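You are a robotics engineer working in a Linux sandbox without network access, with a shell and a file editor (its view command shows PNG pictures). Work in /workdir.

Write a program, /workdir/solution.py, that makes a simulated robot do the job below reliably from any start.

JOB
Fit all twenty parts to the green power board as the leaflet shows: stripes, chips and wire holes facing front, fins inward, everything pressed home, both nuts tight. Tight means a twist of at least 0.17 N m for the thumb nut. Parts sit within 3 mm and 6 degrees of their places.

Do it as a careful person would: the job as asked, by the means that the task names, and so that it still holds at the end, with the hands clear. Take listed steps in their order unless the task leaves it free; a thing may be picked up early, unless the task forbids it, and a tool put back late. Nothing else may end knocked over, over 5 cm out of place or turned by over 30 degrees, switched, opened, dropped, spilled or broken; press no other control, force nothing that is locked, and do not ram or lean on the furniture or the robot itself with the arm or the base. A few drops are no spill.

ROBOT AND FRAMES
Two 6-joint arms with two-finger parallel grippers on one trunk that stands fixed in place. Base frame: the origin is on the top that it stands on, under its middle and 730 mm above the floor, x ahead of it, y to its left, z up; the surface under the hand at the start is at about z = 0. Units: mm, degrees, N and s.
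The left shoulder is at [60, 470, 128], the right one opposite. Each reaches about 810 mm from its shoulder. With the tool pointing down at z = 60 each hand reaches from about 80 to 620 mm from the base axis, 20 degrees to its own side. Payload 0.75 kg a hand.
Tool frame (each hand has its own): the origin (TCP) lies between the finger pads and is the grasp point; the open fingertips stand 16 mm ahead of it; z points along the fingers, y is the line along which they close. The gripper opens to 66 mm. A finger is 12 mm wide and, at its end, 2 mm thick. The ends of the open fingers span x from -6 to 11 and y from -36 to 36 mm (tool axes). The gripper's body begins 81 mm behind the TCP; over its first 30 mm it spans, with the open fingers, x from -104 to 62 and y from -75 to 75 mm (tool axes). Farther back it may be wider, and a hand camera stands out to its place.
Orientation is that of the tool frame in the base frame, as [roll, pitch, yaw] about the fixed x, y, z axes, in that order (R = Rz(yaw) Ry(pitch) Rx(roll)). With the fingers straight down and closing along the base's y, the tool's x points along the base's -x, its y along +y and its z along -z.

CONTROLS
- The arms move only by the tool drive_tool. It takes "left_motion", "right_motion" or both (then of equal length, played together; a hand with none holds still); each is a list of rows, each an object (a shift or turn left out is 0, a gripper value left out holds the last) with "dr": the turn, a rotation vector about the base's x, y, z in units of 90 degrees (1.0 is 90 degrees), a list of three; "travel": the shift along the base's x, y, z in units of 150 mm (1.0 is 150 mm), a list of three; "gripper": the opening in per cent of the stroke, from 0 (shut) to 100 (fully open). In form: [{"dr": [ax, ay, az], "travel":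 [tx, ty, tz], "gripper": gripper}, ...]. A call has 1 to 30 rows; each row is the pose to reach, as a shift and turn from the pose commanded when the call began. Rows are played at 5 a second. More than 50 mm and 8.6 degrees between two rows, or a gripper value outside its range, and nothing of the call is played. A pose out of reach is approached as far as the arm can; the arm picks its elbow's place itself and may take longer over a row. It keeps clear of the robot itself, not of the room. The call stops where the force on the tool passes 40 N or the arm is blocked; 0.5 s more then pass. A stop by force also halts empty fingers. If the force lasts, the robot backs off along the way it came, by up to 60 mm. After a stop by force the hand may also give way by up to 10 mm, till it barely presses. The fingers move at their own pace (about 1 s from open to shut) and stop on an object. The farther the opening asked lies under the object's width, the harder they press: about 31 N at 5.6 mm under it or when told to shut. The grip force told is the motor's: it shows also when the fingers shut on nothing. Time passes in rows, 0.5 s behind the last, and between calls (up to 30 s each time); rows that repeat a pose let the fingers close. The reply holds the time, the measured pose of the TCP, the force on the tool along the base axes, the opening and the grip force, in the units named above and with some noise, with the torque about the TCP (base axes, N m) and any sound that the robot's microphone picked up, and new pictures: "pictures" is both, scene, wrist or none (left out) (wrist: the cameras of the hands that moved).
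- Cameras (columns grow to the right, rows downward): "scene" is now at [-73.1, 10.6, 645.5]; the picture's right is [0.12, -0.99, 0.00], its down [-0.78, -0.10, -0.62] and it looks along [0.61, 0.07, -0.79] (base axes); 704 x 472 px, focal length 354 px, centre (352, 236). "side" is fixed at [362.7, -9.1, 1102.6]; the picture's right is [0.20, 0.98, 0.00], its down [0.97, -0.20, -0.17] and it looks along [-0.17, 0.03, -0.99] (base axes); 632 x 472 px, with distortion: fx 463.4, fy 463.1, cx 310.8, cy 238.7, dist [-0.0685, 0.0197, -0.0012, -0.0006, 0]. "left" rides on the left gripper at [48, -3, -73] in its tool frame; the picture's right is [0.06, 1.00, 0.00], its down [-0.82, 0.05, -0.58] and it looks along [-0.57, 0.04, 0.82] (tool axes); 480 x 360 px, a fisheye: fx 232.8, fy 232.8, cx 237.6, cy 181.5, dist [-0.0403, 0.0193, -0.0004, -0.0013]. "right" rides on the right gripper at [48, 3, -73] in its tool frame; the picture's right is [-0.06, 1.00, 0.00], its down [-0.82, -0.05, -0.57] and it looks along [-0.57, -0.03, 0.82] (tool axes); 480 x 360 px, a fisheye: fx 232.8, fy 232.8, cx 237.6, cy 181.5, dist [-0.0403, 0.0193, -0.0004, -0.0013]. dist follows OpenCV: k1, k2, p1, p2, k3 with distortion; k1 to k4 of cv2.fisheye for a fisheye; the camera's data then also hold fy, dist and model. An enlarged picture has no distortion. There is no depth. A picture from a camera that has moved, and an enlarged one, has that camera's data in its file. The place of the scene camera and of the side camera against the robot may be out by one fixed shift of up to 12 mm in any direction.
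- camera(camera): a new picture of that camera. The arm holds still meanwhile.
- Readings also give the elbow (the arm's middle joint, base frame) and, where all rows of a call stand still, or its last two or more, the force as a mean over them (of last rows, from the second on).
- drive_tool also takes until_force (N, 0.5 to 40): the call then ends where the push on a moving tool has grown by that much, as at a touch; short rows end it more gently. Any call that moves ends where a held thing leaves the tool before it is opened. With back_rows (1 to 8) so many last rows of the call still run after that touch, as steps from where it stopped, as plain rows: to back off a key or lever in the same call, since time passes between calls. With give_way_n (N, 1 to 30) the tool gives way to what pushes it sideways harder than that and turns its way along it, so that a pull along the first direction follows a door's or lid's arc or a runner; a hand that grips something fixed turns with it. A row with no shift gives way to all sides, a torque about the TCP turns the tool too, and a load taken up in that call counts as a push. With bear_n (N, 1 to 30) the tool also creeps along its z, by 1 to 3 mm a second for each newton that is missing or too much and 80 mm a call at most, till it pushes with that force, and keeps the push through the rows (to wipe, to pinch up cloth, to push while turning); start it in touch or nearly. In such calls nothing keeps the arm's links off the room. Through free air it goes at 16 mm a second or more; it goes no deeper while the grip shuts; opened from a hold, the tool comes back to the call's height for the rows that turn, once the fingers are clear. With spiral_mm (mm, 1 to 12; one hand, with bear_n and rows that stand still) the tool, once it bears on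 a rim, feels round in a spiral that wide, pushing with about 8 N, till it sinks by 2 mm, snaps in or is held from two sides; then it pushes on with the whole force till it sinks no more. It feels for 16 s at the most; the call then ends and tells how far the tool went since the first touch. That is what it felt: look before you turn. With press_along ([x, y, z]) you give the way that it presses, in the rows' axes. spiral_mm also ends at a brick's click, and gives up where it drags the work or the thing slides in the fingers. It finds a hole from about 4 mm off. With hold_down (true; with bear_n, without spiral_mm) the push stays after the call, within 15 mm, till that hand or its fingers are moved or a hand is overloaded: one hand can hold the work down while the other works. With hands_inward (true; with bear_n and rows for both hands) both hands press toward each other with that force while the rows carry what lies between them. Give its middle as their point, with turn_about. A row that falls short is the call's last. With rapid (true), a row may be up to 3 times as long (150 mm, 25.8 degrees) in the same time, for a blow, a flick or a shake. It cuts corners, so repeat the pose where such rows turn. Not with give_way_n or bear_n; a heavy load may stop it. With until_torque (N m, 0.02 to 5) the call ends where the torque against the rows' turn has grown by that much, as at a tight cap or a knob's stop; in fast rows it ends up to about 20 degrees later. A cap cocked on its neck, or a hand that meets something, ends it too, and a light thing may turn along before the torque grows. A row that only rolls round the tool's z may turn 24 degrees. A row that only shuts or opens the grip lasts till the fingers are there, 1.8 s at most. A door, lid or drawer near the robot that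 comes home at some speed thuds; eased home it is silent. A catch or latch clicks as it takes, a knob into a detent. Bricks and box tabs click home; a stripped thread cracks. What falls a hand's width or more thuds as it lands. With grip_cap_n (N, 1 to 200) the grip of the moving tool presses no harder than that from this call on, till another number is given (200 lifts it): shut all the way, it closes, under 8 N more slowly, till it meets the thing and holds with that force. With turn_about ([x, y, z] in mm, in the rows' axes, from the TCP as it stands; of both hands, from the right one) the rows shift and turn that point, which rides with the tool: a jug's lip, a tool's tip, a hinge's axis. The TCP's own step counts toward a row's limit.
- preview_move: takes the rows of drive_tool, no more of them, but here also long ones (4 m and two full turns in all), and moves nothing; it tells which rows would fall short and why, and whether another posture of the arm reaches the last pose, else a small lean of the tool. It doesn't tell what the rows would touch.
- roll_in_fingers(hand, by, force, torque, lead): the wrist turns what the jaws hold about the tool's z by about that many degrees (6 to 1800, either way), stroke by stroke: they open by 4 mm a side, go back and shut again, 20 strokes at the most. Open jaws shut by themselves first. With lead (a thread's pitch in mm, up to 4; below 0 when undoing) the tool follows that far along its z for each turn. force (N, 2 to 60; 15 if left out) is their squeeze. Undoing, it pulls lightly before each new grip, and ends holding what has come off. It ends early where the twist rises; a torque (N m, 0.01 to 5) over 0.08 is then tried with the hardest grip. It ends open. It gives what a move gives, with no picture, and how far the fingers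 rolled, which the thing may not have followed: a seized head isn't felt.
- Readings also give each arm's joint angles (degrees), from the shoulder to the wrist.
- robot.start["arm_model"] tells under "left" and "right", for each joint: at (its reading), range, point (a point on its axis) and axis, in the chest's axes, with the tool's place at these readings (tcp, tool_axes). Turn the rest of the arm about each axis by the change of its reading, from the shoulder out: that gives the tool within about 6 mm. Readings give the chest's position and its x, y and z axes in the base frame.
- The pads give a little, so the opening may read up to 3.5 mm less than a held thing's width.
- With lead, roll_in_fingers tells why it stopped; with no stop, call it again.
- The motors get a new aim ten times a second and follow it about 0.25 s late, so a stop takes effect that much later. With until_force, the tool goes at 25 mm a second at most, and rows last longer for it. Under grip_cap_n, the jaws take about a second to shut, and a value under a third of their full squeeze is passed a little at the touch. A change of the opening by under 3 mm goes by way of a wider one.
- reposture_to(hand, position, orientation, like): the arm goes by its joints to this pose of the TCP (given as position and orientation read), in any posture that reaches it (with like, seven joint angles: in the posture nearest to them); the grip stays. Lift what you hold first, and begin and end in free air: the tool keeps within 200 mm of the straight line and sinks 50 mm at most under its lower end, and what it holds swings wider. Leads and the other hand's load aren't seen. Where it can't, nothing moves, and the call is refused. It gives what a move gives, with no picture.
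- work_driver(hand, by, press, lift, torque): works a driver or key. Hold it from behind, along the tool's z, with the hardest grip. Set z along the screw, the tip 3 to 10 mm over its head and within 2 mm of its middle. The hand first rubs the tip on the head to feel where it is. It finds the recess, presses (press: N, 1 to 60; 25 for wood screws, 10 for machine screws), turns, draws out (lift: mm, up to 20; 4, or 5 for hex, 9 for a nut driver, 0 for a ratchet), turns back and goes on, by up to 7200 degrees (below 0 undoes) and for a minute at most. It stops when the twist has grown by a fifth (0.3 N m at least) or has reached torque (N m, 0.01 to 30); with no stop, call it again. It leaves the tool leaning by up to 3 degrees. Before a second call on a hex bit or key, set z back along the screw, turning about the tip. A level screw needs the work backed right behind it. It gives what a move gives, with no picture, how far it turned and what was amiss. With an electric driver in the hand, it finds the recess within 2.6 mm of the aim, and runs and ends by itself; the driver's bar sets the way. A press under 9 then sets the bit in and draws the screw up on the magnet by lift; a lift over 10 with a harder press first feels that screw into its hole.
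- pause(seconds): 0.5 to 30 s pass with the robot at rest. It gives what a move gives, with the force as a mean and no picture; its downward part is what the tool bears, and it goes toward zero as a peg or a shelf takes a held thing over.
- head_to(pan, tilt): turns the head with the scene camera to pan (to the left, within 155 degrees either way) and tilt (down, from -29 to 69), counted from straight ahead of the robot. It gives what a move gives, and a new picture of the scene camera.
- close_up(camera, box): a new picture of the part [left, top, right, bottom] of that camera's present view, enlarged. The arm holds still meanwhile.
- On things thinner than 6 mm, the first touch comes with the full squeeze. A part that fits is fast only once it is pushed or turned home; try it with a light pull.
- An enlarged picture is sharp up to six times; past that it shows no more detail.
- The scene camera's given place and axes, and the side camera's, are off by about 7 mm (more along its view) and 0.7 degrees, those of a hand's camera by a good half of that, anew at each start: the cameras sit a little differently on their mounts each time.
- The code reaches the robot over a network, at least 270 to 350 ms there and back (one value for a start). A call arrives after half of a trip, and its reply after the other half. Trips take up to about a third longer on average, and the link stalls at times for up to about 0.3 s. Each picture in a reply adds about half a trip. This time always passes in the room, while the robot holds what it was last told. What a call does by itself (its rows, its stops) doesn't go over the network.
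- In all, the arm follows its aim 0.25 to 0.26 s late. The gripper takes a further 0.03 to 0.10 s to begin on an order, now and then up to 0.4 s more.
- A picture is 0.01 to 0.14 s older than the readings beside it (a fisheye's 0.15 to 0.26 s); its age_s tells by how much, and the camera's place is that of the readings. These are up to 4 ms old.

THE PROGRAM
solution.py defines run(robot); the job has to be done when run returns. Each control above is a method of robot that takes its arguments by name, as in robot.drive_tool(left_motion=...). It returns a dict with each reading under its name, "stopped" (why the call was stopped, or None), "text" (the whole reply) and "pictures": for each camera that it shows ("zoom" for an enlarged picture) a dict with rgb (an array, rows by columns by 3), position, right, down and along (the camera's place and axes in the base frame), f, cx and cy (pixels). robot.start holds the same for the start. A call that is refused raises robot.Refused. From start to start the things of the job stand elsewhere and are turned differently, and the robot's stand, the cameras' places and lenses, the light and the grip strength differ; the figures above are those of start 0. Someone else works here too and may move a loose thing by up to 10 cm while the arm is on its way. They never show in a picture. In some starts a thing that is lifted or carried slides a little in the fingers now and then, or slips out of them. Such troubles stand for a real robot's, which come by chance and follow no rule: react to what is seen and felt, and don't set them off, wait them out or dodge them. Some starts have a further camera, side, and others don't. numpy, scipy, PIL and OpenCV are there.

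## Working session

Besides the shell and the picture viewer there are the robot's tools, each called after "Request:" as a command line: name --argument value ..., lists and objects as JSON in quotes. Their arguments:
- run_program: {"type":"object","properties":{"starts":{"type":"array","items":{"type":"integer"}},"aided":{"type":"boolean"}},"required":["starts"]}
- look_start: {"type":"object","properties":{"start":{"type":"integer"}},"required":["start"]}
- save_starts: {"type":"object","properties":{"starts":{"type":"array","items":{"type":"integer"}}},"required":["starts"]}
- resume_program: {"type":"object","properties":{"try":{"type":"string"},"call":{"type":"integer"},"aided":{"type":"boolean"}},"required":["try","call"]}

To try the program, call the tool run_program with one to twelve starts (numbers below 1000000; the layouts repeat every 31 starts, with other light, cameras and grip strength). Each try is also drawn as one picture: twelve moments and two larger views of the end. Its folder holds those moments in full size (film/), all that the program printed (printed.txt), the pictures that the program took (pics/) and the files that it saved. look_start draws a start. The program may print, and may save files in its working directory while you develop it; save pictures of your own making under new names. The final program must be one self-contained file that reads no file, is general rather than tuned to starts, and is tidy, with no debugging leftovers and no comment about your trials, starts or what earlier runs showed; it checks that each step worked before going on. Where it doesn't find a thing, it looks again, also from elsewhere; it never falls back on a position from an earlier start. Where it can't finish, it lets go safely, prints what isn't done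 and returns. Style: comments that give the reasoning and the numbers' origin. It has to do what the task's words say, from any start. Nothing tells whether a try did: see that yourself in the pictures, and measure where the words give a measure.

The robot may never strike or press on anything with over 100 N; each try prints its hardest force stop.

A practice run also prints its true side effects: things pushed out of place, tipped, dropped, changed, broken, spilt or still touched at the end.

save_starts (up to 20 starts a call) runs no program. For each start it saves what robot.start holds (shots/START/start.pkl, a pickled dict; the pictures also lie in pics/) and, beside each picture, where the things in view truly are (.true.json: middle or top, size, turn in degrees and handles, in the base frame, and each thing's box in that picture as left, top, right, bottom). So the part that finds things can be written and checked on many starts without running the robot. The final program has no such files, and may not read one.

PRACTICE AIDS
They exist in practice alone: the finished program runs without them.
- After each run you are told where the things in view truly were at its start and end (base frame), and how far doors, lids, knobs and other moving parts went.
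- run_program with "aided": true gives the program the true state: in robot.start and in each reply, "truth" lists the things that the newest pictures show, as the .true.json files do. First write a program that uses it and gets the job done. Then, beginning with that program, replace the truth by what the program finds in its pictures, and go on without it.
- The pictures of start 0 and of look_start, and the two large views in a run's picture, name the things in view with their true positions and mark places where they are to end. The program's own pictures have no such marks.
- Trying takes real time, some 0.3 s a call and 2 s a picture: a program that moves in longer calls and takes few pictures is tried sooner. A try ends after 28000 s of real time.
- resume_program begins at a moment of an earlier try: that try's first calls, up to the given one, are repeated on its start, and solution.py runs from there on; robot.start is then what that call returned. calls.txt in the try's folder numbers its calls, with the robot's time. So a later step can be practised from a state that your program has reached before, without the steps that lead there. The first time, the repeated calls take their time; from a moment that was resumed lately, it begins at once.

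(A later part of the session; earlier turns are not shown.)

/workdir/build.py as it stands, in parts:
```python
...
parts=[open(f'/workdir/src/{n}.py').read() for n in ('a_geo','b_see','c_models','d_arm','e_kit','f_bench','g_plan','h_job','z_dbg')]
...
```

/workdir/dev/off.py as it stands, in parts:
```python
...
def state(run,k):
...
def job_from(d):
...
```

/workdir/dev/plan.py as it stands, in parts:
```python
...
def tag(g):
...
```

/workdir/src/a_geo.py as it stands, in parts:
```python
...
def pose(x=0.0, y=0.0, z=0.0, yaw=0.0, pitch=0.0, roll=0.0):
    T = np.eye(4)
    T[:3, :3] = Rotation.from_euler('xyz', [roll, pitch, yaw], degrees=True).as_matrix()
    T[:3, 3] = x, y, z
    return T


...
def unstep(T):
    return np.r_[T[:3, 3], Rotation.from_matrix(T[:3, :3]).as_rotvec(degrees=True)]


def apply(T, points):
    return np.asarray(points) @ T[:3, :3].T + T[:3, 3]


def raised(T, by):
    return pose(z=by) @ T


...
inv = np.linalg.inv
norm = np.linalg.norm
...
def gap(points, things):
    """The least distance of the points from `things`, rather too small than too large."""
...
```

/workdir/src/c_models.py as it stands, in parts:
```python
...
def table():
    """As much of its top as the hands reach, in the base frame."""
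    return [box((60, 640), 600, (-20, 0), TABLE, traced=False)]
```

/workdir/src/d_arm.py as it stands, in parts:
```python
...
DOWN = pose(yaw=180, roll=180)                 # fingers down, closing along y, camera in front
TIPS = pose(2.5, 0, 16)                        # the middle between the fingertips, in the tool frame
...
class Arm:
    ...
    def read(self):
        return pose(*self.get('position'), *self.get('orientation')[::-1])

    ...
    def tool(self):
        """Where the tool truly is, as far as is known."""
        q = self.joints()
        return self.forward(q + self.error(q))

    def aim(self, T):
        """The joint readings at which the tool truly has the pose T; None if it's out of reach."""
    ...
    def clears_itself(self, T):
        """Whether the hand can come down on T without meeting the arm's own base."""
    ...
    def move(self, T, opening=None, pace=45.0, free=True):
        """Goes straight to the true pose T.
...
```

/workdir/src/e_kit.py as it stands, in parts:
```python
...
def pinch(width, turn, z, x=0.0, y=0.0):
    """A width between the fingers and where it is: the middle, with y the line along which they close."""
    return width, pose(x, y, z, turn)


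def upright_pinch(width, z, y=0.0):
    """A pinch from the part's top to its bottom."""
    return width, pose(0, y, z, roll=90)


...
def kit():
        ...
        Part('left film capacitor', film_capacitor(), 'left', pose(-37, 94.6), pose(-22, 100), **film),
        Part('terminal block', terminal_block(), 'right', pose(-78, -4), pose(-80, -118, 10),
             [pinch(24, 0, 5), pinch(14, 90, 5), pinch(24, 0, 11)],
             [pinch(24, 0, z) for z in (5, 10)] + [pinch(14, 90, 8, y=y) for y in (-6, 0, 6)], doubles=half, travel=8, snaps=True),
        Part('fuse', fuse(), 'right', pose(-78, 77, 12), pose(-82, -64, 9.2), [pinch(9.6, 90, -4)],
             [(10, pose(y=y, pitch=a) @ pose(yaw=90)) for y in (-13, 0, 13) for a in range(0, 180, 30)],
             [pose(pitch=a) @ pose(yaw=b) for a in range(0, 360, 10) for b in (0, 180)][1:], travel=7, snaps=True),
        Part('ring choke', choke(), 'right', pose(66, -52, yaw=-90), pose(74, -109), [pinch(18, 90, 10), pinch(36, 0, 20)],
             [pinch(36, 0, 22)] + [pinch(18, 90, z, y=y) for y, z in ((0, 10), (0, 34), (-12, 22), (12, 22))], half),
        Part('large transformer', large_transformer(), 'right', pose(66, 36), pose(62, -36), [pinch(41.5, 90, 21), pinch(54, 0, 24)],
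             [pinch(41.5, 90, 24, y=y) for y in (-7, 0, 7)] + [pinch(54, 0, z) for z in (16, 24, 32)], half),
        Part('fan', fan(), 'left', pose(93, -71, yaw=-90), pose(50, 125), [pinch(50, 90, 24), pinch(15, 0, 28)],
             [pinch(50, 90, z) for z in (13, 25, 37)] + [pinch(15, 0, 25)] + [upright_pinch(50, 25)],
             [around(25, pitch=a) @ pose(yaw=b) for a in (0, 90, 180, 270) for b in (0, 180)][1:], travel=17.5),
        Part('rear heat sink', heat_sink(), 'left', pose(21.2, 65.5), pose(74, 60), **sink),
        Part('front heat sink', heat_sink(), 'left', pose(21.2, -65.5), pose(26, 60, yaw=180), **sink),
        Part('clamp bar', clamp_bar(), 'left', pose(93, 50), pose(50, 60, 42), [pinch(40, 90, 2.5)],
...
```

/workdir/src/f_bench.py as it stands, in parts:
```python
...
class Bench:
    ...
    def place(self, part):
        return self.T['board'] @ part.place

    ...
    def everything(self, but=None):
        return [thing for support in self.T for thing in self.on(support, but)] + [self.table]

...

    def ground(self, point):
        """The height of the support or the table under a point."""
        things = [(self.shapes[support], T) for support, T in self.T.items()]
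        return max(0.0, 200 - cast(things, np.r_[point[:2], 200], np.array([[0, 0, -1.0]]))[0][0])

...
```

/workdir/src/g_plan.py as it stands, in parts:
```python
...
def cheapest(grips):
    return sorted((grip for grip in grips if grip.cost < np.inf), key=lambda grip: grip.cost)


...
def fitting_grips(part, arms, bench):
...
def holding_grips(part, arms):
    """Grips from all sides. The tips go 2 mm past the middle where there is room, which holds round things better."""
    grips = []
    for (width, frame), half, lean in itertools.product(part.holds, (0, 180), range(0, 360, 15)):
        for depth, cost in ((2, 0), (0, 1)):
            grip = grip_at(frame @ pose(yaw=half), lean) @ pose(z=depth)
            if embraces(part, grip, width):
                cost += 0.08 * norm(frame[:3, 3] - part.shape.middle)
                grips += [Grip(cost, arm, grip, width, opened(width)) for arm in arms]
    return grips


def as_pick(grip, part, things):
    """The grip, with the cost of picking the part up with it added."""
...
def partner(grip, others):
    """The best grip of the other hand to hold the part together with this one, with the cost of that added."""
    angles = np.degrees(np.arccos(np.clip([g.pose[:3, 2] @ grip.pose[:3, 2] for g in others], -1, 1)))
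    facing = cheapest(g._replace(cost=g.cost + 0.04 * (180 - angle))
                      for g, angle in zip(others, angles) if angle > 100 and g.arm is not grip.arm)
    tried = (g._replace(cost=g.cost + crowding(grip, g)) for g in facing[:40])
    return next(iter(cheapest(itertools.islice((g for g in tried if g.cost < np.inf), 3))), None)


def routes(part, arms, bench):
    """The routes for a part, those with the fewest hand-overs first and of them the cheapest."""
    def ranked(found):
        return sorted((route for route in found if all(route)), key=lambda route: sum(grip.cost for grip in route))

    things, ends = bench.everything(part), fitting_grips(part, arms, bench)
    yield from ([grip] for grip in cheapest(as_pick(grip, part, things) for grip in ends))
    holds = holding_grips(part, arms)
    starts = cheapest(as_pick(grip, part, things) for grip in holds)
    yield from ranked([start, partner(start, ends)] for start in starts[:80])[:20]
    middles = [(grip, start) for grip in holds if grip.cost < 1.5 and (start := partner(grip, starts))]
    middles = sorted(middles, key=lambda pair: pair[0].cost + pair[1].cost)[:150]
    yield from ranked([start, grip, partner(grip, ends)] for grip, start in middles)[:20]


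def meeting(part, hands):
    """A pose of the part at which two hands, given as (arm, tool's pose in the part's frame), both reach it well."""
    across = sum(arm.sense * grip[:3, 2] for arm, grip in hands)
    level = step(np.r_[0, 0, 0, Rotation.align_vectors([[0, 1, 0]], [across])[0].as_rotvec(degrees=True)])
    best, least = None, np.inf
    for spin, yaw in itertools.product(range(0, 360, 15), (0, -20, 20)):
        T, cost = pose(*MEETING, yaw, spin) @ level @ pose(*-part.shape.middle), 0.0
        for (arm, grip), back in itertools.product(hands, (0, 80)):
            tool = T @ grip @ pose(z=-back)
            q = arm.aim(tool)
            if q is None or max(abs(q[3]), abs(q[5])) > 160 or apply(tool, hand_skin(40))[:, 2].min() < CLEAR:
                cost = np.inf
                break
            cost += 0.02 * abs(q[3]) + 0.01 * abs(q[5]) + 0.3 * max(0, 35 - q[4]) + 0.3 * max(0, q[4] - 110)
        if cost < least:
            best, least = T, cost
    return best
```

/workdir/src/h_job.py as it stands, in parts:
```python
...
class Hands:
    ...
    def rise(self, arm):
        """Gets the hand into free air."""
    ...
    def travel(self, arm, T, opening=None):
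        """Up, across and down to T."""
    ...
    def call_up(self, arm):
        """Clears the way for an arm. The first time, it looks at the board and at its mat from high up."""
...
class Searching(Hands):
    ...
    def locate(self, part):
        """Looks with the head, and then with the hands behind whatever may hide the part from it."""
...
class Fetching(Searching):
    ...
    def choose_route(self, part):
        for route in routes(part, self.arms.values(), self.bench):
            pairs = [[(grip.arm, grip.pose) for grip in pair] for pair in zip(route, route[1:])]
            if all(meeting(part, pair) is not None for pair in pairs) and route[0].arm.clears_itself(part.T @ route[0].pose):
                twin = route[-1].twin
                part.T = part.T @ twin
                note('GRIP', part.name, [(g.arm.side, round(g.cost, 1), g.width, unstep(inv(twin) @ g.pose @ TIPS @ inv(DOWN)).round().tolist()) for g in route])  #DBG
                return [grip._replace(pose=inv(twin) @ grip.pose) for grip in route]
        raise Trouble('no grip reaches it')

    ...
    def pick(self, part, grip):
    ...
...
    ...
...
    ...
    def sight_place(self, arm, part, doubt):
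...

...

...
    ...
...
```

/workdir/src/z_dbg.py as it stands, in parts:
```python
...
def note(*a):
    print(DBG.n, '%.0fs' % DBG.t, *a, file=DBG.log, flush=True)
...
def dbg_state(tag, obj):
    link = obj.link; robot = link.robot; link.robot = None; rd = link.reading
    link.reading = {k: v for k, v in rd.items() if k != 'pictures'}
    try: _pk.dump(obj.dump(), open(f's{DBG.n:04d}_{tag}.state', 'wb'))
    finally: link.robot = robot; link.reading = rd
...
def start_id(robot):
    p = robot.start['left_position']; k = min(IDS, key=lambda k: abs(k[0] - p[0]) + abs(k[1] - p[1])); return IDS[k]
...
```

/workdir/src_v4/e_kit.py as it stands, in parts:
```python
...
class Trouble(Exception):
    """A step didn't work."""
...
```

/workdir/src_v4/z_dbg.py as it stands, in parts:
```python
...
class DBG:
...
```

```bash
        over = ((apply(part.T, part.shape.points) - apply(tool, tips)) @ up).max()
        self.travel(arm, pose(*up * (over + 24)) @ tool, grip.opening)
        self.sight(arm, part)
        arm.home_in(pose(*up * 9) @ part.T @ grip.pose, tips, 3)
        self.sight(arm, part)
        goal = part.T @ grip.pose
        if norm(arm.home_in(goal, tips, 1.3)) > 5:
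            raise Trouble('the fingers did not get down to it')
        if apply(goal, tips)[2] < self.bench.ground(goal[:3, 3]) + 3:
            arm.press(raised(goal, -2), 2, tips)          # only the touch tells the height well enough for a flat thing
        self.shut_on(arm, part, part.T, grip)
        gripped = arm.tool()
        arm.move(raised(gripped, 25), pace=8, free=False)
        if packed and not self.mat_stayed(arm, part):
            arm.move(gripped, pace=8, free=False)
            arm.held = None
            arm.grip(grip.opening)
            raise Trouble('its mat came along')

    def mat_stayed(self, arm, part):
        """The mats are light: a part that binds in its hole takes its mat along."""
        view = arm.view()
        fit = Fit([view], self.bench.on(part.side), arm.carried(arm.tool()), pose(*part.T[:3, 3]), [1.5, 1.5, 2, 0.7, 0.7, 0.7])
        dbg_fit('stayed', fit, view)  #DBG
        return fit.quality > 0.5 and norm(fit.step[:3]) < 8 and norm(fit.step[3:]) < 3.5

    def hand_over(self, part, giver, grip):
        taker, tips = grip.arm, TIPS[:3, 3]
        T = meeting(part, [(giver, inv(giver.held[1])), (taker, grip.pose)])
        if T is None:
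            raise Trouble('the hands cannot meet')
        self.rise(giver)
        giver.meets = True
        giver.swing(T @ inv(giver.held[1]))
        self.measure_hold(giver, part, [], [1.5, 0.8, 3, 1.5, 3, 1.5])
        T = giver.tool() @ giver.held[1]
        over = -apply(inv(grip.pose @ TIPS), part.shape.points)[:, 2].min()
        taker.grip(grip.opening)
        taker.swing(T @ grip.pose @ pose(z=-over - 40))
        taker.meets = True
        # Neither arm has bearings in this posture, so the taker goes by what it sees of the part and the other's fingers.
        for back, doubt in ((over + 40, [7, 7, 7, 3, 3, 3]), (over + 8, [2.5, 2.5, 2.5, 2, 2, 2]), (7, [1.5] * 6)):
            if back < over + 40:
                taker.home_in(T @ grip.pose @ pose(z=-back), tips, 3, 3, 2)
            things, tool = giver.carried(T @ inv(giver.held[1])), taker.tool()
            view = taker.view(apply(inv(tool), corners(part.shape, T, 5 + 3 * doubt[0])))
            fit = Fit([view], things, taker.carried(tool), pose(*apply(T, part.shape.middle)), doubt)
            dbg_fit('meet', fit, view)  #DBG
            if fit.quality < 0.45:
                raise Trouble('the other hand does not see it')
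            T = fit.move @ T
        taker.home_in(T @ grip.pose, tips, 1.5)
        giver.check_hold()
        self.shut_on(taker, part, T, grip)
        giver.held = None
        giver.grip(opened(giver.get('opening')))
        self.park(giver)
        self.measure_hold(taker, part, [], [2, 1, 2, 3, 3, 3])

    def fetch(self, part):
        """Gives the arm that then holds the part ready for fitting."""
        route = self.choose_route(part)
        for grip in route[:2][::-1]:
            self.call_up(grip.arm)
        self.pick(part, route[0])
        for giving, taking in zip(route, route[1:]):
            self.hand_over(part, giving.arm, taking)
        return route[-1].arm

    def lay_down(self, arm):
        """Puts what the hand holds on the bare table in front of the board."""
        T = pose(self.bench.T['board'][0, 3] - 185, -70 * arm.sense) @ DOWN
        self.travel(arm, raised(T, 12 - self.lowest(arm, T)))
        arm.move(raised(T, 1 - self.lowest(arm, T)), pace=5, free=False)
        arm.held = None
        arm.grip(opened(arm.get('opening')))


class Fitting(Fetching):
    """Putting a part into its place."""

    def sight_place(self, arm, part, doubt):
        self.bearings(arm, 'board', self.bench.place(part))
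        self.measure_hold(arm, part, self.bench.on('board'), doubt)

    def over_place(self, arm, part, height):
        """The tool's pose that holds the part so high over its place."""
        return raised(self.bench.place(part), height) @ inv(arm.held[1])

    def height(self, arm, part):
        return (inv(self.bench.place(part)) @ arm.tool() @ arm.held[1])[2, 3]

    def sink(self, arm, part):
        """Lowers the part step by step till it is home or stands on something. Gives its height then."""
        height = self.height(arm, part)
        while True:
            goal = max(height - 7, part.stop - 1)
            arm.move(self.over_place(arm, part, goal), pace=5, free=False)
            before, height = height, self.height(arm, part)
            note('    sink', unstep(inv(self.bench.place(part)) @ arm.tool() @ arm.held[1]), arm.get('force'))  #DBG
            if height < part.stop + 1 or before - height < 2 or height - goal > 4:
                return height

    def snapped(self):
        """A part snaps as it goes home, and pops if it is pulled out again."""
        return self.link.heard.rfind('snap') > self.link.heard.rfind('pop')

    def press_home(self, arm, part):
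        """Presses a part that has found its holes. A clip takes 12 to 15 N, other parts next to nothing."""
        home = raised(arm.tool(), min(0, part.stop - self.height(arm, part)))
        for force in (12, 18, 25) if part.snaps else (6, 14):
            if not self.snapped():
                arm.press(home, force, arm.held[1][:3, 3])
                note('    pressed', force, self.height(arm, part), arm.get('mean force'), self.link.heard)  #DBG
            if self.snapped() or not part.snaps:
                arm.slacken()
                if self.snapped() or self.sits(arm, part, part.stop):
                    return True
        return False

    def insert(self, arm, part):
        self.link.heard = ''
        self.travel(arm, self.over_place(arm, part, part.travel + 24))
        for spiral in (3, 4, 5, 4):
            self.sight_place(arm, part, [1.5, 0.8, 3, 1.5, 3, 1.5])
            arm.home_in(self.over_place(arm, part, part.travel + 8), arm.held[1][:3, 3], 2, 3)
            self.sight_place(arm, part, [0.7, 0.5, 1.5, 1, 1.5, 1])
            arm.home_in(self.over_place(arm, part, part.travel + 4), arm.held[1][:3, 3], 0.8, 3, 4)
            if self.sink(arm, part) > part.travel - 2.5 and not self.snapped():
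                arm.drive([arm.command] * 3, bear_n=15 if part.snaps else 9, spiral_mm=spiral, press_along=[0, 0, -1])
                note('    SPIRAL', self.height(arm, part))  #DBG
                if not self.snapped() and part.stop + 4 < self.height(arm, part) < part.travel - 2:
                    self.sink(arm, part)
            if (self.snapped() or self.height(arm, part) < part.travel - 1.5) and self.press_home(arm, part):
                arm.held, part.T, part.state = None, raised(self.bench.place(part), part.stop), 'set'
                return
            note('    RETRY')  #DBG
            arm.move(raised(arm.tool(), part.travel + 12 - self.height(arm, part)), pace=6, free=False)
        raise Trouble('it would not go in')

    def stroke(self, arm, friction):
        """Turns the gripped nut as far as the wrist goes. Tells whether it became tight."""
        start, twists = arm.tool()[:2, 3], [0.0]
        while arm.rolled() < ROLL - 8:
            if twists[-1] < 0.08 and not arm.roll(ROLL - arm.rolled(), until_torque=0.15)['stopped']:
                friction.append(float(arm.get('ft_torque')[2]))
                break
            # A stop may have other causes, so the twist is read while the nut is turned on slowly.
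            arm.roll(6, pace=3)
            twists.append(arm.get('ft_torque')[2] - np.clip(np.median(friction or [0.08]), 0.03, 0.12))
            note('    twist %.2f' % twists[-1], np.round(friction, 2), arm.rolled(), arm.get('opening'), norm(arm.tool()[:2, 3] - start))  #DBG
            if min(twists[-2:]) > TIGHT - 0.04 and twists[-1] + twists[-2] > 2 * TIGHT:
                return True
            # Fingers that slip on the nut soon slide off it.
            if twists[-1] < max(twists) - 0.07 or norm(arm.tool()[:2, 3] - start) > 4:
                break
        return False

    def screw(self, arm, part):
        """Runs the nut down with strokes of the wrist. The robot's own rolling wanders off so low a nut."""
        place, axis, friction = self.bench.place(part), (0, 0, TIPS[2, 3]), []
        height = part.T[2, 3] - place[2, 3]

        def around_nut():
            """The nut has to lie on the wrist's axis, which passes a little beside the fingertips' middle."""
            return pose(*apply(place, (0, 0, height + 6)), yaw_of(arm.tool() @ DOWN)) @ DOWN @ pose(z=-axis[2])

        for _ in range(18):
            if arm.get('opening') > 28:
                arm.home_in(around_nut(), axis, 1.2, 2, 4)
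                arm.grip(0)
            if not 18 < arm.get('opening') < 26:
                raise Trouble('the fingers did not get the nut')
            if height > part.stop - 1.5:
                arm.press(arm.tool(), 3, axis)            # till the thread has caught, the nut only lies on its post
            else:
                arm.slacken()
            tight = self.stroke(arm, friction)
            arm.slacken(opening=36)
            if not tight:
                arm.home_in(around_nut(), axis, 3, 4, 0 if norm(apply(arm.tool(), axis) - apply(around_nut(), axis)) < 3 else 2)
                arm.roll(-ROLL - arm.rolled())
            off = self.seat(arm, part, height)
            if off is None or norm(off[:2]) > 2.5:
                raise Trouble('the nut is not on its post')
            height = off[2]
            note('    nut at %.2f' % height, tight)  #DBG
            if tight and height < 1.2:
                return
        raise Trouble('the nut would not screw down')

    def let_go(self, arm, part):
        if arm.get('gripper_force') > 5:
            arm.grip(arm.get('opening') + 9)
        over = self.bench.place(part)[2, 3] + part.top + 12 - (arm.tool() @ TIPS)[2, 3]
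        arm.move(raised(arm.tool(), over), pace=10, free=False)
        if not self.sits(arm, part):
            raise Trouble('it does not sit right')


class Job(Fitting):
    def prepare(self):
        for attempt, tilt in enumerate((56, 50, 62)):
            try:
                for arm in self.arms.values():
                    self.park(arm)
                    arm.measure_mount()
                return self.bench.survey(tilt)
            except Trouble:
                if attempt == 2:
                    raise

    def holder(self):
        return next((arm for arm in self.arms.values() if arm.held), None)

    def free_hands(self):
        """Lets go of everything, so that nothing falls, and lifts the hands clear."""
        for arm in sorted(self.arms.values(), key=lambda arm: bool(arm.held)):
            if arm.held:
                self.lay_down(arm)
            elif arm.get('gripper_force') > 5 and arm.get('opening') > 0.3:
                arm.slacken(opening=arm.get('opening') + 9)
            self.park(arm)

    def attempt(self, part):
        """Fits a part from whatever state it is in."""
        if part.state == 'lost':
            self.free_hands()
            self.locate(part)
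        if part.state == 'set':
            arm = self.return_to(part)
        else:
            arm = self.fetch(part)
            self.insert(arm, part)
        if part.stop:
            self.screw(arm, part)
        self.let_go(arm, part)
        part.T, part.state = self.bench.place(part), 'fitted'

    def return_to(self, part):
        """Brings an open hand back over a part that is in its place already. Gives the arm."""
        grips = fitting_grips(part, self.arms.values(), self.bench)
        if not grips:
            raise Trouble('no grip reaches it')
        arm, tool = grips[0].arm, part.T @ grips[0].pose
        self.call_up(arm)
        self.travel(arm, raised(tool, part.top + 12), max(grips[0].opening, 36))
        self.bearings(arm, 'board', part.T)
        return arm

    def complete(self, part):
        for attempt in range(6):
            try:
                return self.attempt(part)
            except Trouble as trouble:
                note('TROUBLE', part.name, trouble); print('TROUBLE', DBG.n, part.name, trouble)  #DBG
                part.state, reason = 'lost', trouble
                if 'bearings' in str(trouble):
                    for arm in self.arms.values():
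                        arm.fixes = arm.fixes[:1]
        raise Trouble(f'{part.name}: {reason}')
E
python - <<'E'
p='/workdir/src/d_arm.py'; s=open(p).read()
a=s.index('    def home_in(self'); b=s.index('    def press(self')
s=s[:a]+'''    def miss(self, T, point):
        return apply(self.tool(), point) - apply(T, point)

    def home_in(self, T, point, aside, height=2.0, tries=3):
        """Moves to T until a point in the tool frame is that near its goal. Gives what is still missing."""
        for _ in range(tries):
            self.move(T, pace=12)
            miss = self.miss(T, point)
            if norm(miss[:2]) < aside and abs(miss[2]) < height:
                break
        return miss

'''+s[b:]
open(p,'w').write(s)
p='/workdir/src/h_job.py'; s=open(p).read()
s=s.replace('''                arm.home_in(around_nut(), axis, 3, 4, 0 if norm(apply(arm.tool(), axis) - apply(around_nut(), axis)) < 3 else 2)
''','''                if norm(arm.miss(around_nut(), axis)[:2]) > 3:
                    arm.home_in(around_nut(), axis, 2, 4)
''')
open(p,'w').write(s)
p='/workdir/src/z_dbg.py'; s=open(p).read()
s=s.replace("save = True;","save = True; views = False;")
s=s[:s.index("_armlog")]+'''def dbg_pack(view):
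    return dict(T=view.T, f=view.f, centre=view.centre, traces=[], borne=None, rgb=cv2.imencode('.jpg', view.raw[..., ::-1], [1, 95])[1])
def dbg_unpack(d):
    return View(dict(rgb=cv2.imdecode(d['rgb'], 1)[..., ::-1].copy(), f=d['f'], cx=d['centre'][0], cy=d['centre'][1]), d['T'])
'''
s=s.replace("pics = link.reading.get('pictures'); ","")
open(p,'w').write(s)
p='/workdir/build.py'; s=open(p).read()
s=s.replace("'f_job','z_dbg'","'f_bench','g_plan','h_job','z_dbg'")
a=s.index("    job = Job.__new__"); b=s.index("''' % base64")
s=s[:a]+'''    job = Job.__new__(Job); job.link = Link(robot); job.bench = Bench(job.link); job.bench.__dict__.update(d['bench'])
    job.bench.first_views = [dbg_unpack(v) for v in d['views']]; job.arms = {}; DBG.n = d['n']; parts = job.bench.parts
    for p, st in zip(parts, d['parts']): p.T, p.state, p.tried = st
    for side, v in d['arms'].items():
        a = job.arms[side] = Arm.__new__(Arm); a.__dict__.update(v); a.link = job.link
        h = d['held'][side]; a.held = h and (parts[h[0]].shape, h[1])
        if h: parts[h[0]].planned = inv(h[1])
    return job
'''+s[b:]
open(p,'w').write(s)
E
cat > dev/off.py <<'E'
"""Offline access to saved fits of a run."""
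from lib import *
import re
def note(*a): pass
def dbg_fit(*a,**k): pass
for _f in ('d_arm','e_kit','f_bench','g_plan','h_job'):
    exec(compile(open(f'/workdir/src/{_f}.py').read(),f'/workdir/src/{_f}.py','exec'))
def unpack(d):
    rgb=cv2.imdecode(d['rgb'],1)[...,::-1].copy()
    p=dict(rgb=rgb,f=d['f'],cx=d['centre'][0],cy=d['centre'][1]); v=View(p,d['T']); v.pic=p; v.name=''; return v
def saved(f):
    v=unpack(pickle.load(open(f,'rb'))); v.name=f.split('runs/')[-1][:-4]; return v
def shot(run,n):
    return saved(sorted(glob.glob(f'/workdir/runs/{run}/f{n:04d}_*.pkl'))[-1])
def state(run,k):
    return pickle.load(open(sorted(glob.glob(f'/workdir/runs/{run}/s*_'+(f'before{k}' if isinstance(k,int) else k)+'.state'))[0],'rb'))
def vec(l): return np.array(re.search(r'\[([^\]]*)\]',l).group(1).split(),float)
def section(run,name):
    out=[];on=False
    for l in open(f'/workdir/runs/{run}/log.txt'):
        if ' GRIP ' in l: on=name in l
        if on: out.append(l)
    return out
def job_from(d):
    job=Job.__new__(Job); job.link=None; b=job.bench=Bench(None); job.arms={}
    if 'rest' in d:
        r=d['rest']; b.T=dict(board=r['board_T'],**r['mat_T']); b.head,b.eye=r['head'],r['eye']
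    else:
        b.__dict__.update(d['bench']); b.first_views=[unpack(v) for v in d['views']]
    for p,st in zip(b.parts,d['parts']): p.T,p.state=st[0],st[1].replace('loose','packed')
    for side,v in d['arms'].items():
        a=job.arms[side]=Arm.__new__(Arm); a.__dict__.update(v); a.held=None; a.sense=np.sign(a.axes[0,2])
    return job
E
cat > dev/plan.py <<'E'
from off import *
import time
def tag(g):
    T=inv(g.twin)@g.pose@TIPS@inv(DOWN); e=Rotation.from_matrix(T[:3,:3]).as_euler('ZYX',degrees=True)
    return '%s%.0f(%d,%d,z%d)%s'%(g.arm.side[0],g.cost,round(e[0]),round(-e[1]),round(T[2,3]),'' if np.allclose(g.twin,np.eye(4)) else 'T')
if __name__=='__main__':
  for s in map(int,sys.argv[1:]):
    run=f'028_start{s}'; old=[re.search(r'\((.*)\)',l).group(1).split(', ')[:2] for l in open(f'/workdir/runs/{run}/log.txt') if ' GRIP ' in l]
    job=job_from(state(run,10 if s!=41 else 5)); b=job.bench; out=[]; t=time.time()
    for p in b.parts: p.T,p.state=b.T[p.side]@p.rest,'packed'
    for k,p in enumerate(b.parts):
        r=next(routes(p,job.arms.values(),b),None)
        out.append(' '.join(map(tag,r)) if r else 'NONE'); p.T,p.state=b.place(p),'fitted'
    print(s,'%.0fs'%(time.time()-t),' | '.join(out)); print('   old',' '.join(','.join(o) for o in old))
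E
cd dev; python - <<'E'
from off import *
job=job_from(state('028_start31',10)); r=np.random.default_rng(0)
for a in job.arms.values():
    e=[]
    for i in range(200):
        q=r.uniform([-90,-40,30,-170,10,-170],[90,60,160,170,120,170]); T=a.forward(q); s=a.posture(T)
        if s is not None and a.outward(T@pose(z=-200))[0]@np.array([np.cos(np.radians(q[0]*a.sense)),np.sin(np.radians(q[0]*a.sense)),0])>0: e.append(np.abs(wrap(s-q)).max())
    print(np.percentile(e,[50,90,100]))
E
python plan.py 31 33 36
```

```text
[0.23 0.25 0.31]
[0.22 0.24 0.43]
31 41s r0(0,0,z8) | r0(0,0,z11) | l0(0,0,z9) | l0(0,0,z9) | r0(0,0,z5) | r0(90,0,z-4) | r0(90,0,z10) | r1(90,8,z21) | l1(90,0,z24) | l0(-90,0,z24) | l1(90,0,z24) | l9(-90,0,z2) | l1(-45,0,z6) | l0(-45,0,z6) | l0(-90,0,z12) | l1(-90,0,z12) | l0(-90,0,z12) | l0(-90,0,z12) | r1(90,0,z20) | r0(90,0,z20)
   old 180,0 180,0 0,0 0,0 0,0 90,0 90,0 90,8 90,0 270,0 90,0 270,0 315,0 315,0 270,0 90,0 270,0 90,0 90,0
33 43s r0(0,0,z8) | r0(0,0,z11) | l0(0,0,z9) | l0(0,0,z9) | r0(0,0,z5) | r0(90,0,z-4) | r0(90,0,z10) | r0(90,0,z21) | l1(90,0,z24) | l0(-90,0,z24) | l1(90,0,z24) | l9(-90,0,z2) | l0(-45,0,z6) | l0(-45,0,z6) | l0(-90,0,z12) | l1(-90,0,z12) | l0(-90,0,z12) | l0(-90,0,z12) | r1(90,0,z20) | r0(90,0,z20)
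   old 0,0 0,0 0,0 0,0 90,0 90,0 90,0 90,0 270,0 90,0 270,0 315,0 315,0 270,0 270,0 270,0 270,0 90,0 90,0
36 38s r0(0,0,z8) | r3(0,22,z11) | l0(0,0,z9) | l0(0,0,z9) | r0(0,0,z5) | r0(90,0,z-4) | r1(90,8,z10) | r2(90,22,z21) | l1(90,0,z24) | l0(-90,0,z24) | l0(90,0,z24) | l9(-90,0,z2) | l0(-45,0,z6) | l0(-45,0,z6) | l0(-90,0,z12) | l1(-90,0,z12) | l0(-90,0,z12) | l0(-90,0,z12) | r1(90,0,z20) | r0(90,0,z20)
   old 0,0 0,22 0,0 0,0 0,0 90,0 90,8 90,22 90,0 270,0 90,0 270,0 315,0 315,0 270,0 270,0 270,0 270,0 90,0 90,0
```

```bash
cd /workdir; python - <<'E'
p='/workdir/src/h_job.py'; s=open(p).read()
s=s.replace("        if apply(goal, tips)[2] < self.bench.ground(goal[:3, 3]) + 3:","        if not packed and apply(goal, tips)[2] < self.bench.ground(goal[:3, 3]) + 2:")
open(p,'w').write(s)
E
cat > exp/drop.py <<'E'
PLAN = {0: [(6, .45)], 1: [(7, 0)], 2: [(10, .4)], 3: [(0, .5)], 4: [(2, .3)], 5: [(4, .5)], 6: [(8, .5)], 7: [(15, .5)], 8: [(19, .4)], 9: [(1, 0)], 10: [(5, .6)], 11: [(12, .4)]}
TRIES = 3


def run(robot):
    import traceback
    job = Job(robot); job.prepare(); DBG.views = True
    for k, share in PLAN[start_id(robot)]:
        part = job.bench.parts[k]
        try:
            arm = job.fetch(part)
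            job.rise(arm)
            T = arm.tool(); way = np.r_[job.bench.place(part)[:2, 3] - T[:2, 3], 0]
            if share: arm.move(pose(*share * way) @ T)
            arm.held = None
            arm.move(pose(*(share * way + 70 * way / norm(way))) @ T, opening=66)
        except Trouble as e:
            note('TROUBLE before', e)
        part.state = 'lost'; note('DROPPED', part.name)
        job.free_hands(); dbg_state(f'dropped{k}', job)
        for attempt in range(TRIES):
            try:
                if k in (12, 13):
                    job.free_hands(); job.locate(part); arm = job.fetch(part)
                    job.travel(arm, job.over_place(arm, part, part.travel + 24)); job.sight_place(arm, part, [1.5, 0.8, 3, 1.5, 3, 1.5])
                else:
                    job.attempt(part)
                print('DONE', DBG.n, part.name); note('DONE', part.name)
                break
            except Trouble as e:
                note('TROUBLE', part.name, e); print('TROUBLE', DBG.n, part.name, e); part.state = 'lost'
            except Exception:
                print(traceback.format_exc()[-600:]); return
    try: job.free_hands()
    except Trouble as e: print(e)
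E
python - <<'E'
p='/workdir/src/h_job.py'; s=open(p).read()
s=s.replace("""        \"\"\"Gives the arm that then holds the part ready for fitting.\"\"\"
""","""        \"\"\"Gives the arm that then holds the part ready for fitting.\"\"\"
        if part.state == 'stray': dbg_state('stray%d' % self.bench.parts.index(part), self)  #DBG
""")
open(p,'w').write(s)
E
python build.py exp/drop.py; cd dev; cat > t1.py <<'E'
from plan import *
job=job_from(state('028_start36',10)); b=job.bench
for p in b.parts: p.T,p.state=b.T[p.side]@p.rest,'packed'
for k,xy,rot in ((6,(400,-170),dict(pitch=90,yaw=30)),(7,(440,-200),dict(pitch=90,yaw=100)),(10,(330,220),dict(pitch=-90,yaw=50)),(15,(250,200),dict(pitch=90,yaw=10)),(19,(300,-150),dict(pitch=90)),(12,(300,200),dict(pitch=180)),(0,(300,-150),dict(roll=90))):
    p=b.parts[k]; T=pose(*xy,0,**rot); p.T=raised(T,b.ground(T[:3,3])-apply(T,p.shape.points)[:,2].min()); p.state='stray'; t=time.time()
    for i,r in enumerate(routes(p,job.arms.values(),b)):
        t1=time.time()-t; m=[meeting(p,[(g.arm,g.pose) for g in pair]) for pair in zip(r,r[1:])]
        print(p.name,'%.0fs'%t1,'%.0fs'%(time.time()-t),' '.join(map(tag,r)),[None if M is None else [g.arm.aim(M@g.pose).round().tolist() for g in pair] for M,pair in zip(m,zip(r,r[1:]))]); break
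    else: print(p.name,'none')
    p.T,p.state=b.T[p.side]@p.rest,'packed'
E
python t1.py
```

```text
ring choke none
large transformer 0s 0s r18(0,45,z24) []
front heat sink none
striped capacitor 2 15s 15s l5(0,-75,z10) r6(90,15,z12) [[[60.0, -4.0, 112.0, 52.0, 37.0, 140.0], [63.0, 2.0, 103.0, 50.0, 40.0, 42.0]]]
blue card 3s 3s r11(90,0,z14) l0(0,45,z19) r2(90,0,z20) [[[58.0, 1.0, 114.0, 89.0, 40.0, 9.0], [57.0, -2.0, 120.0, 93.0, 37.0, 95.0]], [[51.0, 4.0, 116.0, 96.0, 52.0, -63.0], [53.0, 5.0, 114.0, 94.0, 55.0, -151.0]]]
right thumb nut none
relay 3s 3s l4(-90,-60,z12) r7(0,0,z8) [[[57.0, -4.0, 114.0, 69.0, 36.0, 112.0], [60.0, 0.0, 110.0, 69.0, 38.0, 22.0]]]
```

```bash
cd /workdir/dev; cat > t2.py <<'E'
from plan import *
job=job_from(state('028_start36',10)); b=job.bench; arms=list(job.arms.values())
for p in b.parts: p.T,p.state=b.T[p.side]@p.rest,'packed'
for k,xy,rot in ((6,(400,-170),dict(pitch=90,yaw=30)),(10,(330,220),dict(pitch=-90,yaw=50)),(12,(300,200),dict(pitch=180))):
    p=b.parts[k]; T=pose(*xy,0,**rot); p.T=raised(T,b.ground(T[:3,3])-apply(T,p.shape.points)[:,2].min()); p.state='stray'
    H=holding_grips(p,arms); S=cheapest(as_pick(g,p,b.everything(p)) for g in H); E=fitting_grips(p,arms,b)
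    print(p.name,len(H),len(S),len(E),[tag(g) for g in S[:6]],'gap',gap(apply(p.T,p.shape.points),b.everything(p)))
    for s in S[:3]: print(partner(s,E), partner(s,H) and tag(partner(s,H)))
    p.T,p.state=b.T[p.side]@p.rest,'packed'
print({k:unstep(v).round() for k,v in b.T.items()})
E
python t2.py
```

```text
ring choke 860 0 86 [] gap -4.18
front heat sink 784 0 8 [] gap -1.1000000000000032
right thumb nut 2496 241 84 ['l2(-60,0,z11)', 'l2(-45,0,z11)', 'l2(-90,0,z11)', 'l2(-75,0,z11)', 'l2(150,0,z11)', 'l2(-105,0,z11)'] gap 0.0
None r0(15,0,z9)
None r3(15,0,z9)
None r0(0,0,z9)
{'board': array([359.,  60.,  22.,   0.,   0.,  -0.]), 'left': array([316., 379.,  14.,   0.,   0.,  -6.]), 'right': array([ 399., -283.,   14.,    0.,    0.,   -5.])}
```

```bash
cd /workdir; grep -h " board \[" runs/028_start*/log.txt | sed -E 's/array//g; s/([0-9]+)\.[0-9]*/\1/g; s/ +/ /g' | cut -c1-150; python - <<'E'
p='/workdir/src/g_plan.py'; s=open(p).read()
a=s.index('def routes('); b=s.index('def meeting(')
s=s[:a]+'''def routes(part, arms, bench):
    """The routes for a part, the cheapest first. One that ends with None only takes it to the bare table."""
    things, ends = bench.everything(part), fitting_grips(part, arms, bench)
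    direct = cheapest(as_pick(grip, part, things) for grip in ends)
    yield from ([grip] for grip in direct if grip.cost < 12)
    starts = cheapest(as_pick(grip, part, things) for grip in holding_grips(part, arms))
    others = [(grip.cost, [grip]) for grip in direct if grip.cost >= 12]
    for arm in arms:
        own = [start for start in starts if start.arm is arm][:60]
        others += [(start.cost + end.cost + 4, [start, end]) for start in own if (end := partner(start, ends))]
        others += [(start.cost + (25 if norm(part.T[:2, 3] - bench.bare()) > 90 else 50), [start, None]) for start in own[:10]]
    yield from (route for _, route in sorted(others, key=lambda other: other[0])[:60])


'''+s[b:]
s=s.replace("for depth, cost in ((2, 0), (0, 1)):","for depth, cost in ((2, 0), (0, 1), (-4, 4)):")
s=s.replace('''"""Grips from all sides. The tips go 2 mm past the middle where there is room, which holds round things better."""''','''"""Grips from all sides. Where there is room the tips go past the middle, which holds round things better."""''')
open(p,'w').write(s)
p='/workdir/src/f_bench.py'; s=open(p).read()
s=s.replace('''    def ground(self''','''    def bare(self):
        """A place on the table, in front of the board's jig, that both hands reach."""
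        return np.array([self.T['board'][0, 3] - 180, 0])

    def ground(self''')
open(p,'w').write(s)
p='/workdir/src/h_job.py'; s=open(p).read()
s=s.replace('''            pairs = [[(grip.arm, grip.pose) for grip in pair] for pair in zip(route, route[1:])]
            if all(meeting(part, pair) is not None for pair in pairs) and route[0].arm.clears_itself(part.T @ route[0].pose):
                twin = route[-1].twin
                part.T = part.T @ twin
''','''            if route[1:] and route[1] and meeting(part, [(grip.arm, grip.pose) for grip in route]) is None:
                continue
            if route[0].arm.clears_itself(part.T @ route[0].pose):
                twin = (route[-1] or route[0]).twin
                part.T = part.T @ twin
''')
s=s.replace("[(g.arm.side, round(g.cost, 1), g.width, unstep(inv(twin) @ g.pose @ TIPS @ inv(DOWN)).round().tolist()) for g in route]","[g and (g.arm.side, round(float(g.cost), 1), g.width, unstep(inv(twin) @ g.pose @ TIPS @ inv(DOWN)).round().astype(int).tolist()) for g in route]")
s=s.replace("return [grip._replace(pose=inv(twin) @ grip.pose) for grip in route]","return [grip and grip._replace(pose=inv(twin) @ grip.pose) for grip in route]")
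s=s.replace('''        route = self.choose_route(part)
        for grip in route[:2][::-1]:
            self.call_up(grip.arm)
        self.pick(part, route[0])
        for giving, taking in zip(route, route[1:]):
            self.hand_over(part, giving.arm, taking)
        return route[-1].arm
''','''        route = self.choose_route(part)
        for grip in filter(None, reversed(route)):
            self.call_up(grip.arm)
        self.pick(part, route[0])
        if not route[-1]:
            raise Trouble('it has to be gripped anew')
        if route[1:]:
            self.hand_over(part, route[0].arm, route[1])
        return route[-1].arm
''')
s=s.replace("T = pose(self.bench.T['board'][0, 3] - 185, -70 * arm.sense) @ DOWN","T = pose(*self.bench.bare() - (0, 50 * arm.sense)) @ DOWN")
s=s.replace("for attempt in range(6):","for attempt in range(8):")
open(p,'w').write(s)
p='/workdir/src/e_kit.py'; s=open(p).read()
s=s.replace("[pinch(36, 0, 22)] + [pinch(18, 90, z, y=y) for y, z in ((0, 10), (0, 34), (-12, 22), (12, 22))], half)","[(36, pose(z=22, roll=a)) for a in (-20, 0, 20)] + [upright_pinch(40, 20)]\n             + [pinch(18, 90, z, y=y) for y, z in ((0, 10), (0, 34), (-12, 22), (12, 22))], half)")
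open(p,'w').write(s)
E
cd dev; sed -i 's/for pair in zip(r,r\[1:\])\]$/for pair in zip(r,r[1:]) if r[1]]/; s/(400,-170)/(370,-145)/; s/(330,220)/(200,100)/' t1.py; sed -i 's/^def tag(g):/def tag(g):\n    if not g: return "table"/' plan.py; python t1.py; cd ..; python build.py exp/drop.py
```

```text
17 11s board [363 6 22 0 0 -0] {'left': ([317 , 333, 14 , 0 , 0 , 12 ]), 'right': ([ 286, -300, 14 , 0 , 0 , -15 ])}
17 12s board [369 72 22 0 0 -0] {'left': ([321, 421, 14 , 0 , 0 , 0]), 'right': ([ 397, -244, 14 , 0 , 0 , 10])}
17 15s board [312 29 22 0 0 0] {'left': ([314 , 362 , 14 , 0 , 0 , -4]), 'right': ([ 263, -299, 14 , 0 , 0 , -10])}
17 12s board [359 74 22 0 0 0] {'left': ([334, 431, 14 , 0 , 0 , 0]), 'right': ([ 389, -259, 14 , 0 , 0 , -10 ])}
17 14s board [316 26 22 0 0 0] {'left': ([306 , 367, 14 , 0 , 0 , -3 ]), 'right': ([ 338, -277, 14 , 0 , 0 , 3])}
17 12s board [358 60 22 0 0 -0] {'left': ([316, 378, 14 , 0 , 0 , -5]), 'right': ([ 399, -282, 14 , 0 , 0 , -4])}
17 15s board [317 19 22 0 0 -0 ] {'left': ([311, 352, 14 , 0 , 0 , 0]), 'right': ([ 338, -322, 14 , 0 , 0 , -17])}
17 12s board [307 21 22 0 0 -0] {'left': ([305, 362, 14 , 0 , 0 , -2]), 'right': ([ 302, -295, 14 , 0 , 0 , -3])}
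17 15s board [358 27 22 0 0 -0] {'left': ([338, 358, 14 , 0 , 0 , 6]), 'right': ([ 353, -324, 14 , 0 , 0 , 14])}
17 14s board [364 29 22 0 0 0] {'left': ([305, 345, 14 , 0 , 0 , 6 ]), 'right': ([ 298, -302, 14 , 0 , 0 , -36])}
17 13s board [376 71 22 0 0 -0 ] {'left': ([396, 412, 14 , 0 , 0 , -4]), 'right': ([ 262, -250, 14 , 0 , 0 , -9 ])}
17 12s board [321 26 22 0 0 -0] {'left': ([310, 377, 14 , 0 , 0 , -0]), 'right': ([ 271 , -317, 14 , 0 , 0 , -24])}
ring choke 7s 8s r0(90,0,z20) l7(0,38,z20)T [[[57.0, 3.0, 110.0, 83.0, 47.0, -155.0], [53.0, -0.0, 115.0, 84.0, 46.0, -68.0]]]
large transformer 4s 4s r8(0,-60,z14) l3(-90,8,z21)T [[[62.0, -3.0, 117.0, 86.0, 28.0, 33.0], [86.0, -4.0, 119.0, -83.0, 33.0, -37.0]]]
front heat sink 3s 3s l0(-90,0,z21) table []
striped capacitor 2 20s 20s l5(0,-75,z10) r6(90,15,z12) [[[60.0, -4.0, 112.0, 52.0, 37.0, 140.0], [63.0, 2.0, 103.0, 50.0, 40.0, 42.0]]]
blue card 3s 3s r4(90,0,z14) table []
right thumb nut 10s 10s r12(105,-45,z8) l5(-45,0,z6)T [[[58.0, 1.0, 115.0, 89.0, 41.0, 101.0], [55.0, -2.0, 119.0, 91.0, 39.0, 8.0]]]
relay 4s 4s l4(-90,-60,z12) r7(0,0,z8) [[[57.0, -4.0, 114.0, 69.0, 36.0, 112.0], [60.0, 0.0, 110.0, 69.0, 38.0, 22.0]]]
```

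```bash
cd /workdir; sed -i 's/if angle > 100 and g.arm/if angle > 84 and g.arm/' src/g_plan.py; cd dev; python t1.py | cut -c1-170; cd ..; python build.py exp/drop.py
```

```text
ring choke 7s 7s r0(90,0,z20) l7(0,38,z20)T [[[57.0, 3.0, 110.0, 83.0, 47.0, -155.0], [53.0, -0.0, 115.0, 84.0, 46.0, -68.0]]]
large transformer 4s 4s r8(0,-60,z14) l3(-90,8,z21)T [[[62.0, -3.0, 117.0, 86.0, 28.0, 33.0], [86.0, -4.0, 119.0, -83.0, 33.0, -37.0]]]
front heat sink 4s 4s r6(-120,0,z21) l4(90,0,z24) [[[81.0, -1.0, 100.0, -17.0, 38.0, -70.0], [58.0, 1.0, 99.0, 42.0, 53.0, 51.0]]]
striped capacitor 2 23s 23s l5(0,-75,z10) r6(90,15,z12) [[[60.0, -4.0, 112.0, 52.0, 37.0, 140.0], [63.0, 2.0, 103.0, 50.0, 40.0, 42.0]]]
blue card 3s 3s r4(90,0,z14) table []
right thumb nut 11s 12s r12(105,-45,z8) l5(-45,0,z6)T [[[58.0, 1.0, 115.0, 89.0, 41.0, 101.0], [55.0, -2.0, 119.0, 91.0, 39.0, 8.0]]]
relay 6s 6s l4(-90,-60,z12) r7(0,0,z8) [[[57.0, -4.0, 114.0, 69.0, 36.0, 112.0], [60.0, 0.0, 110.0, 69.0, 38.0, 22.0]]]
```

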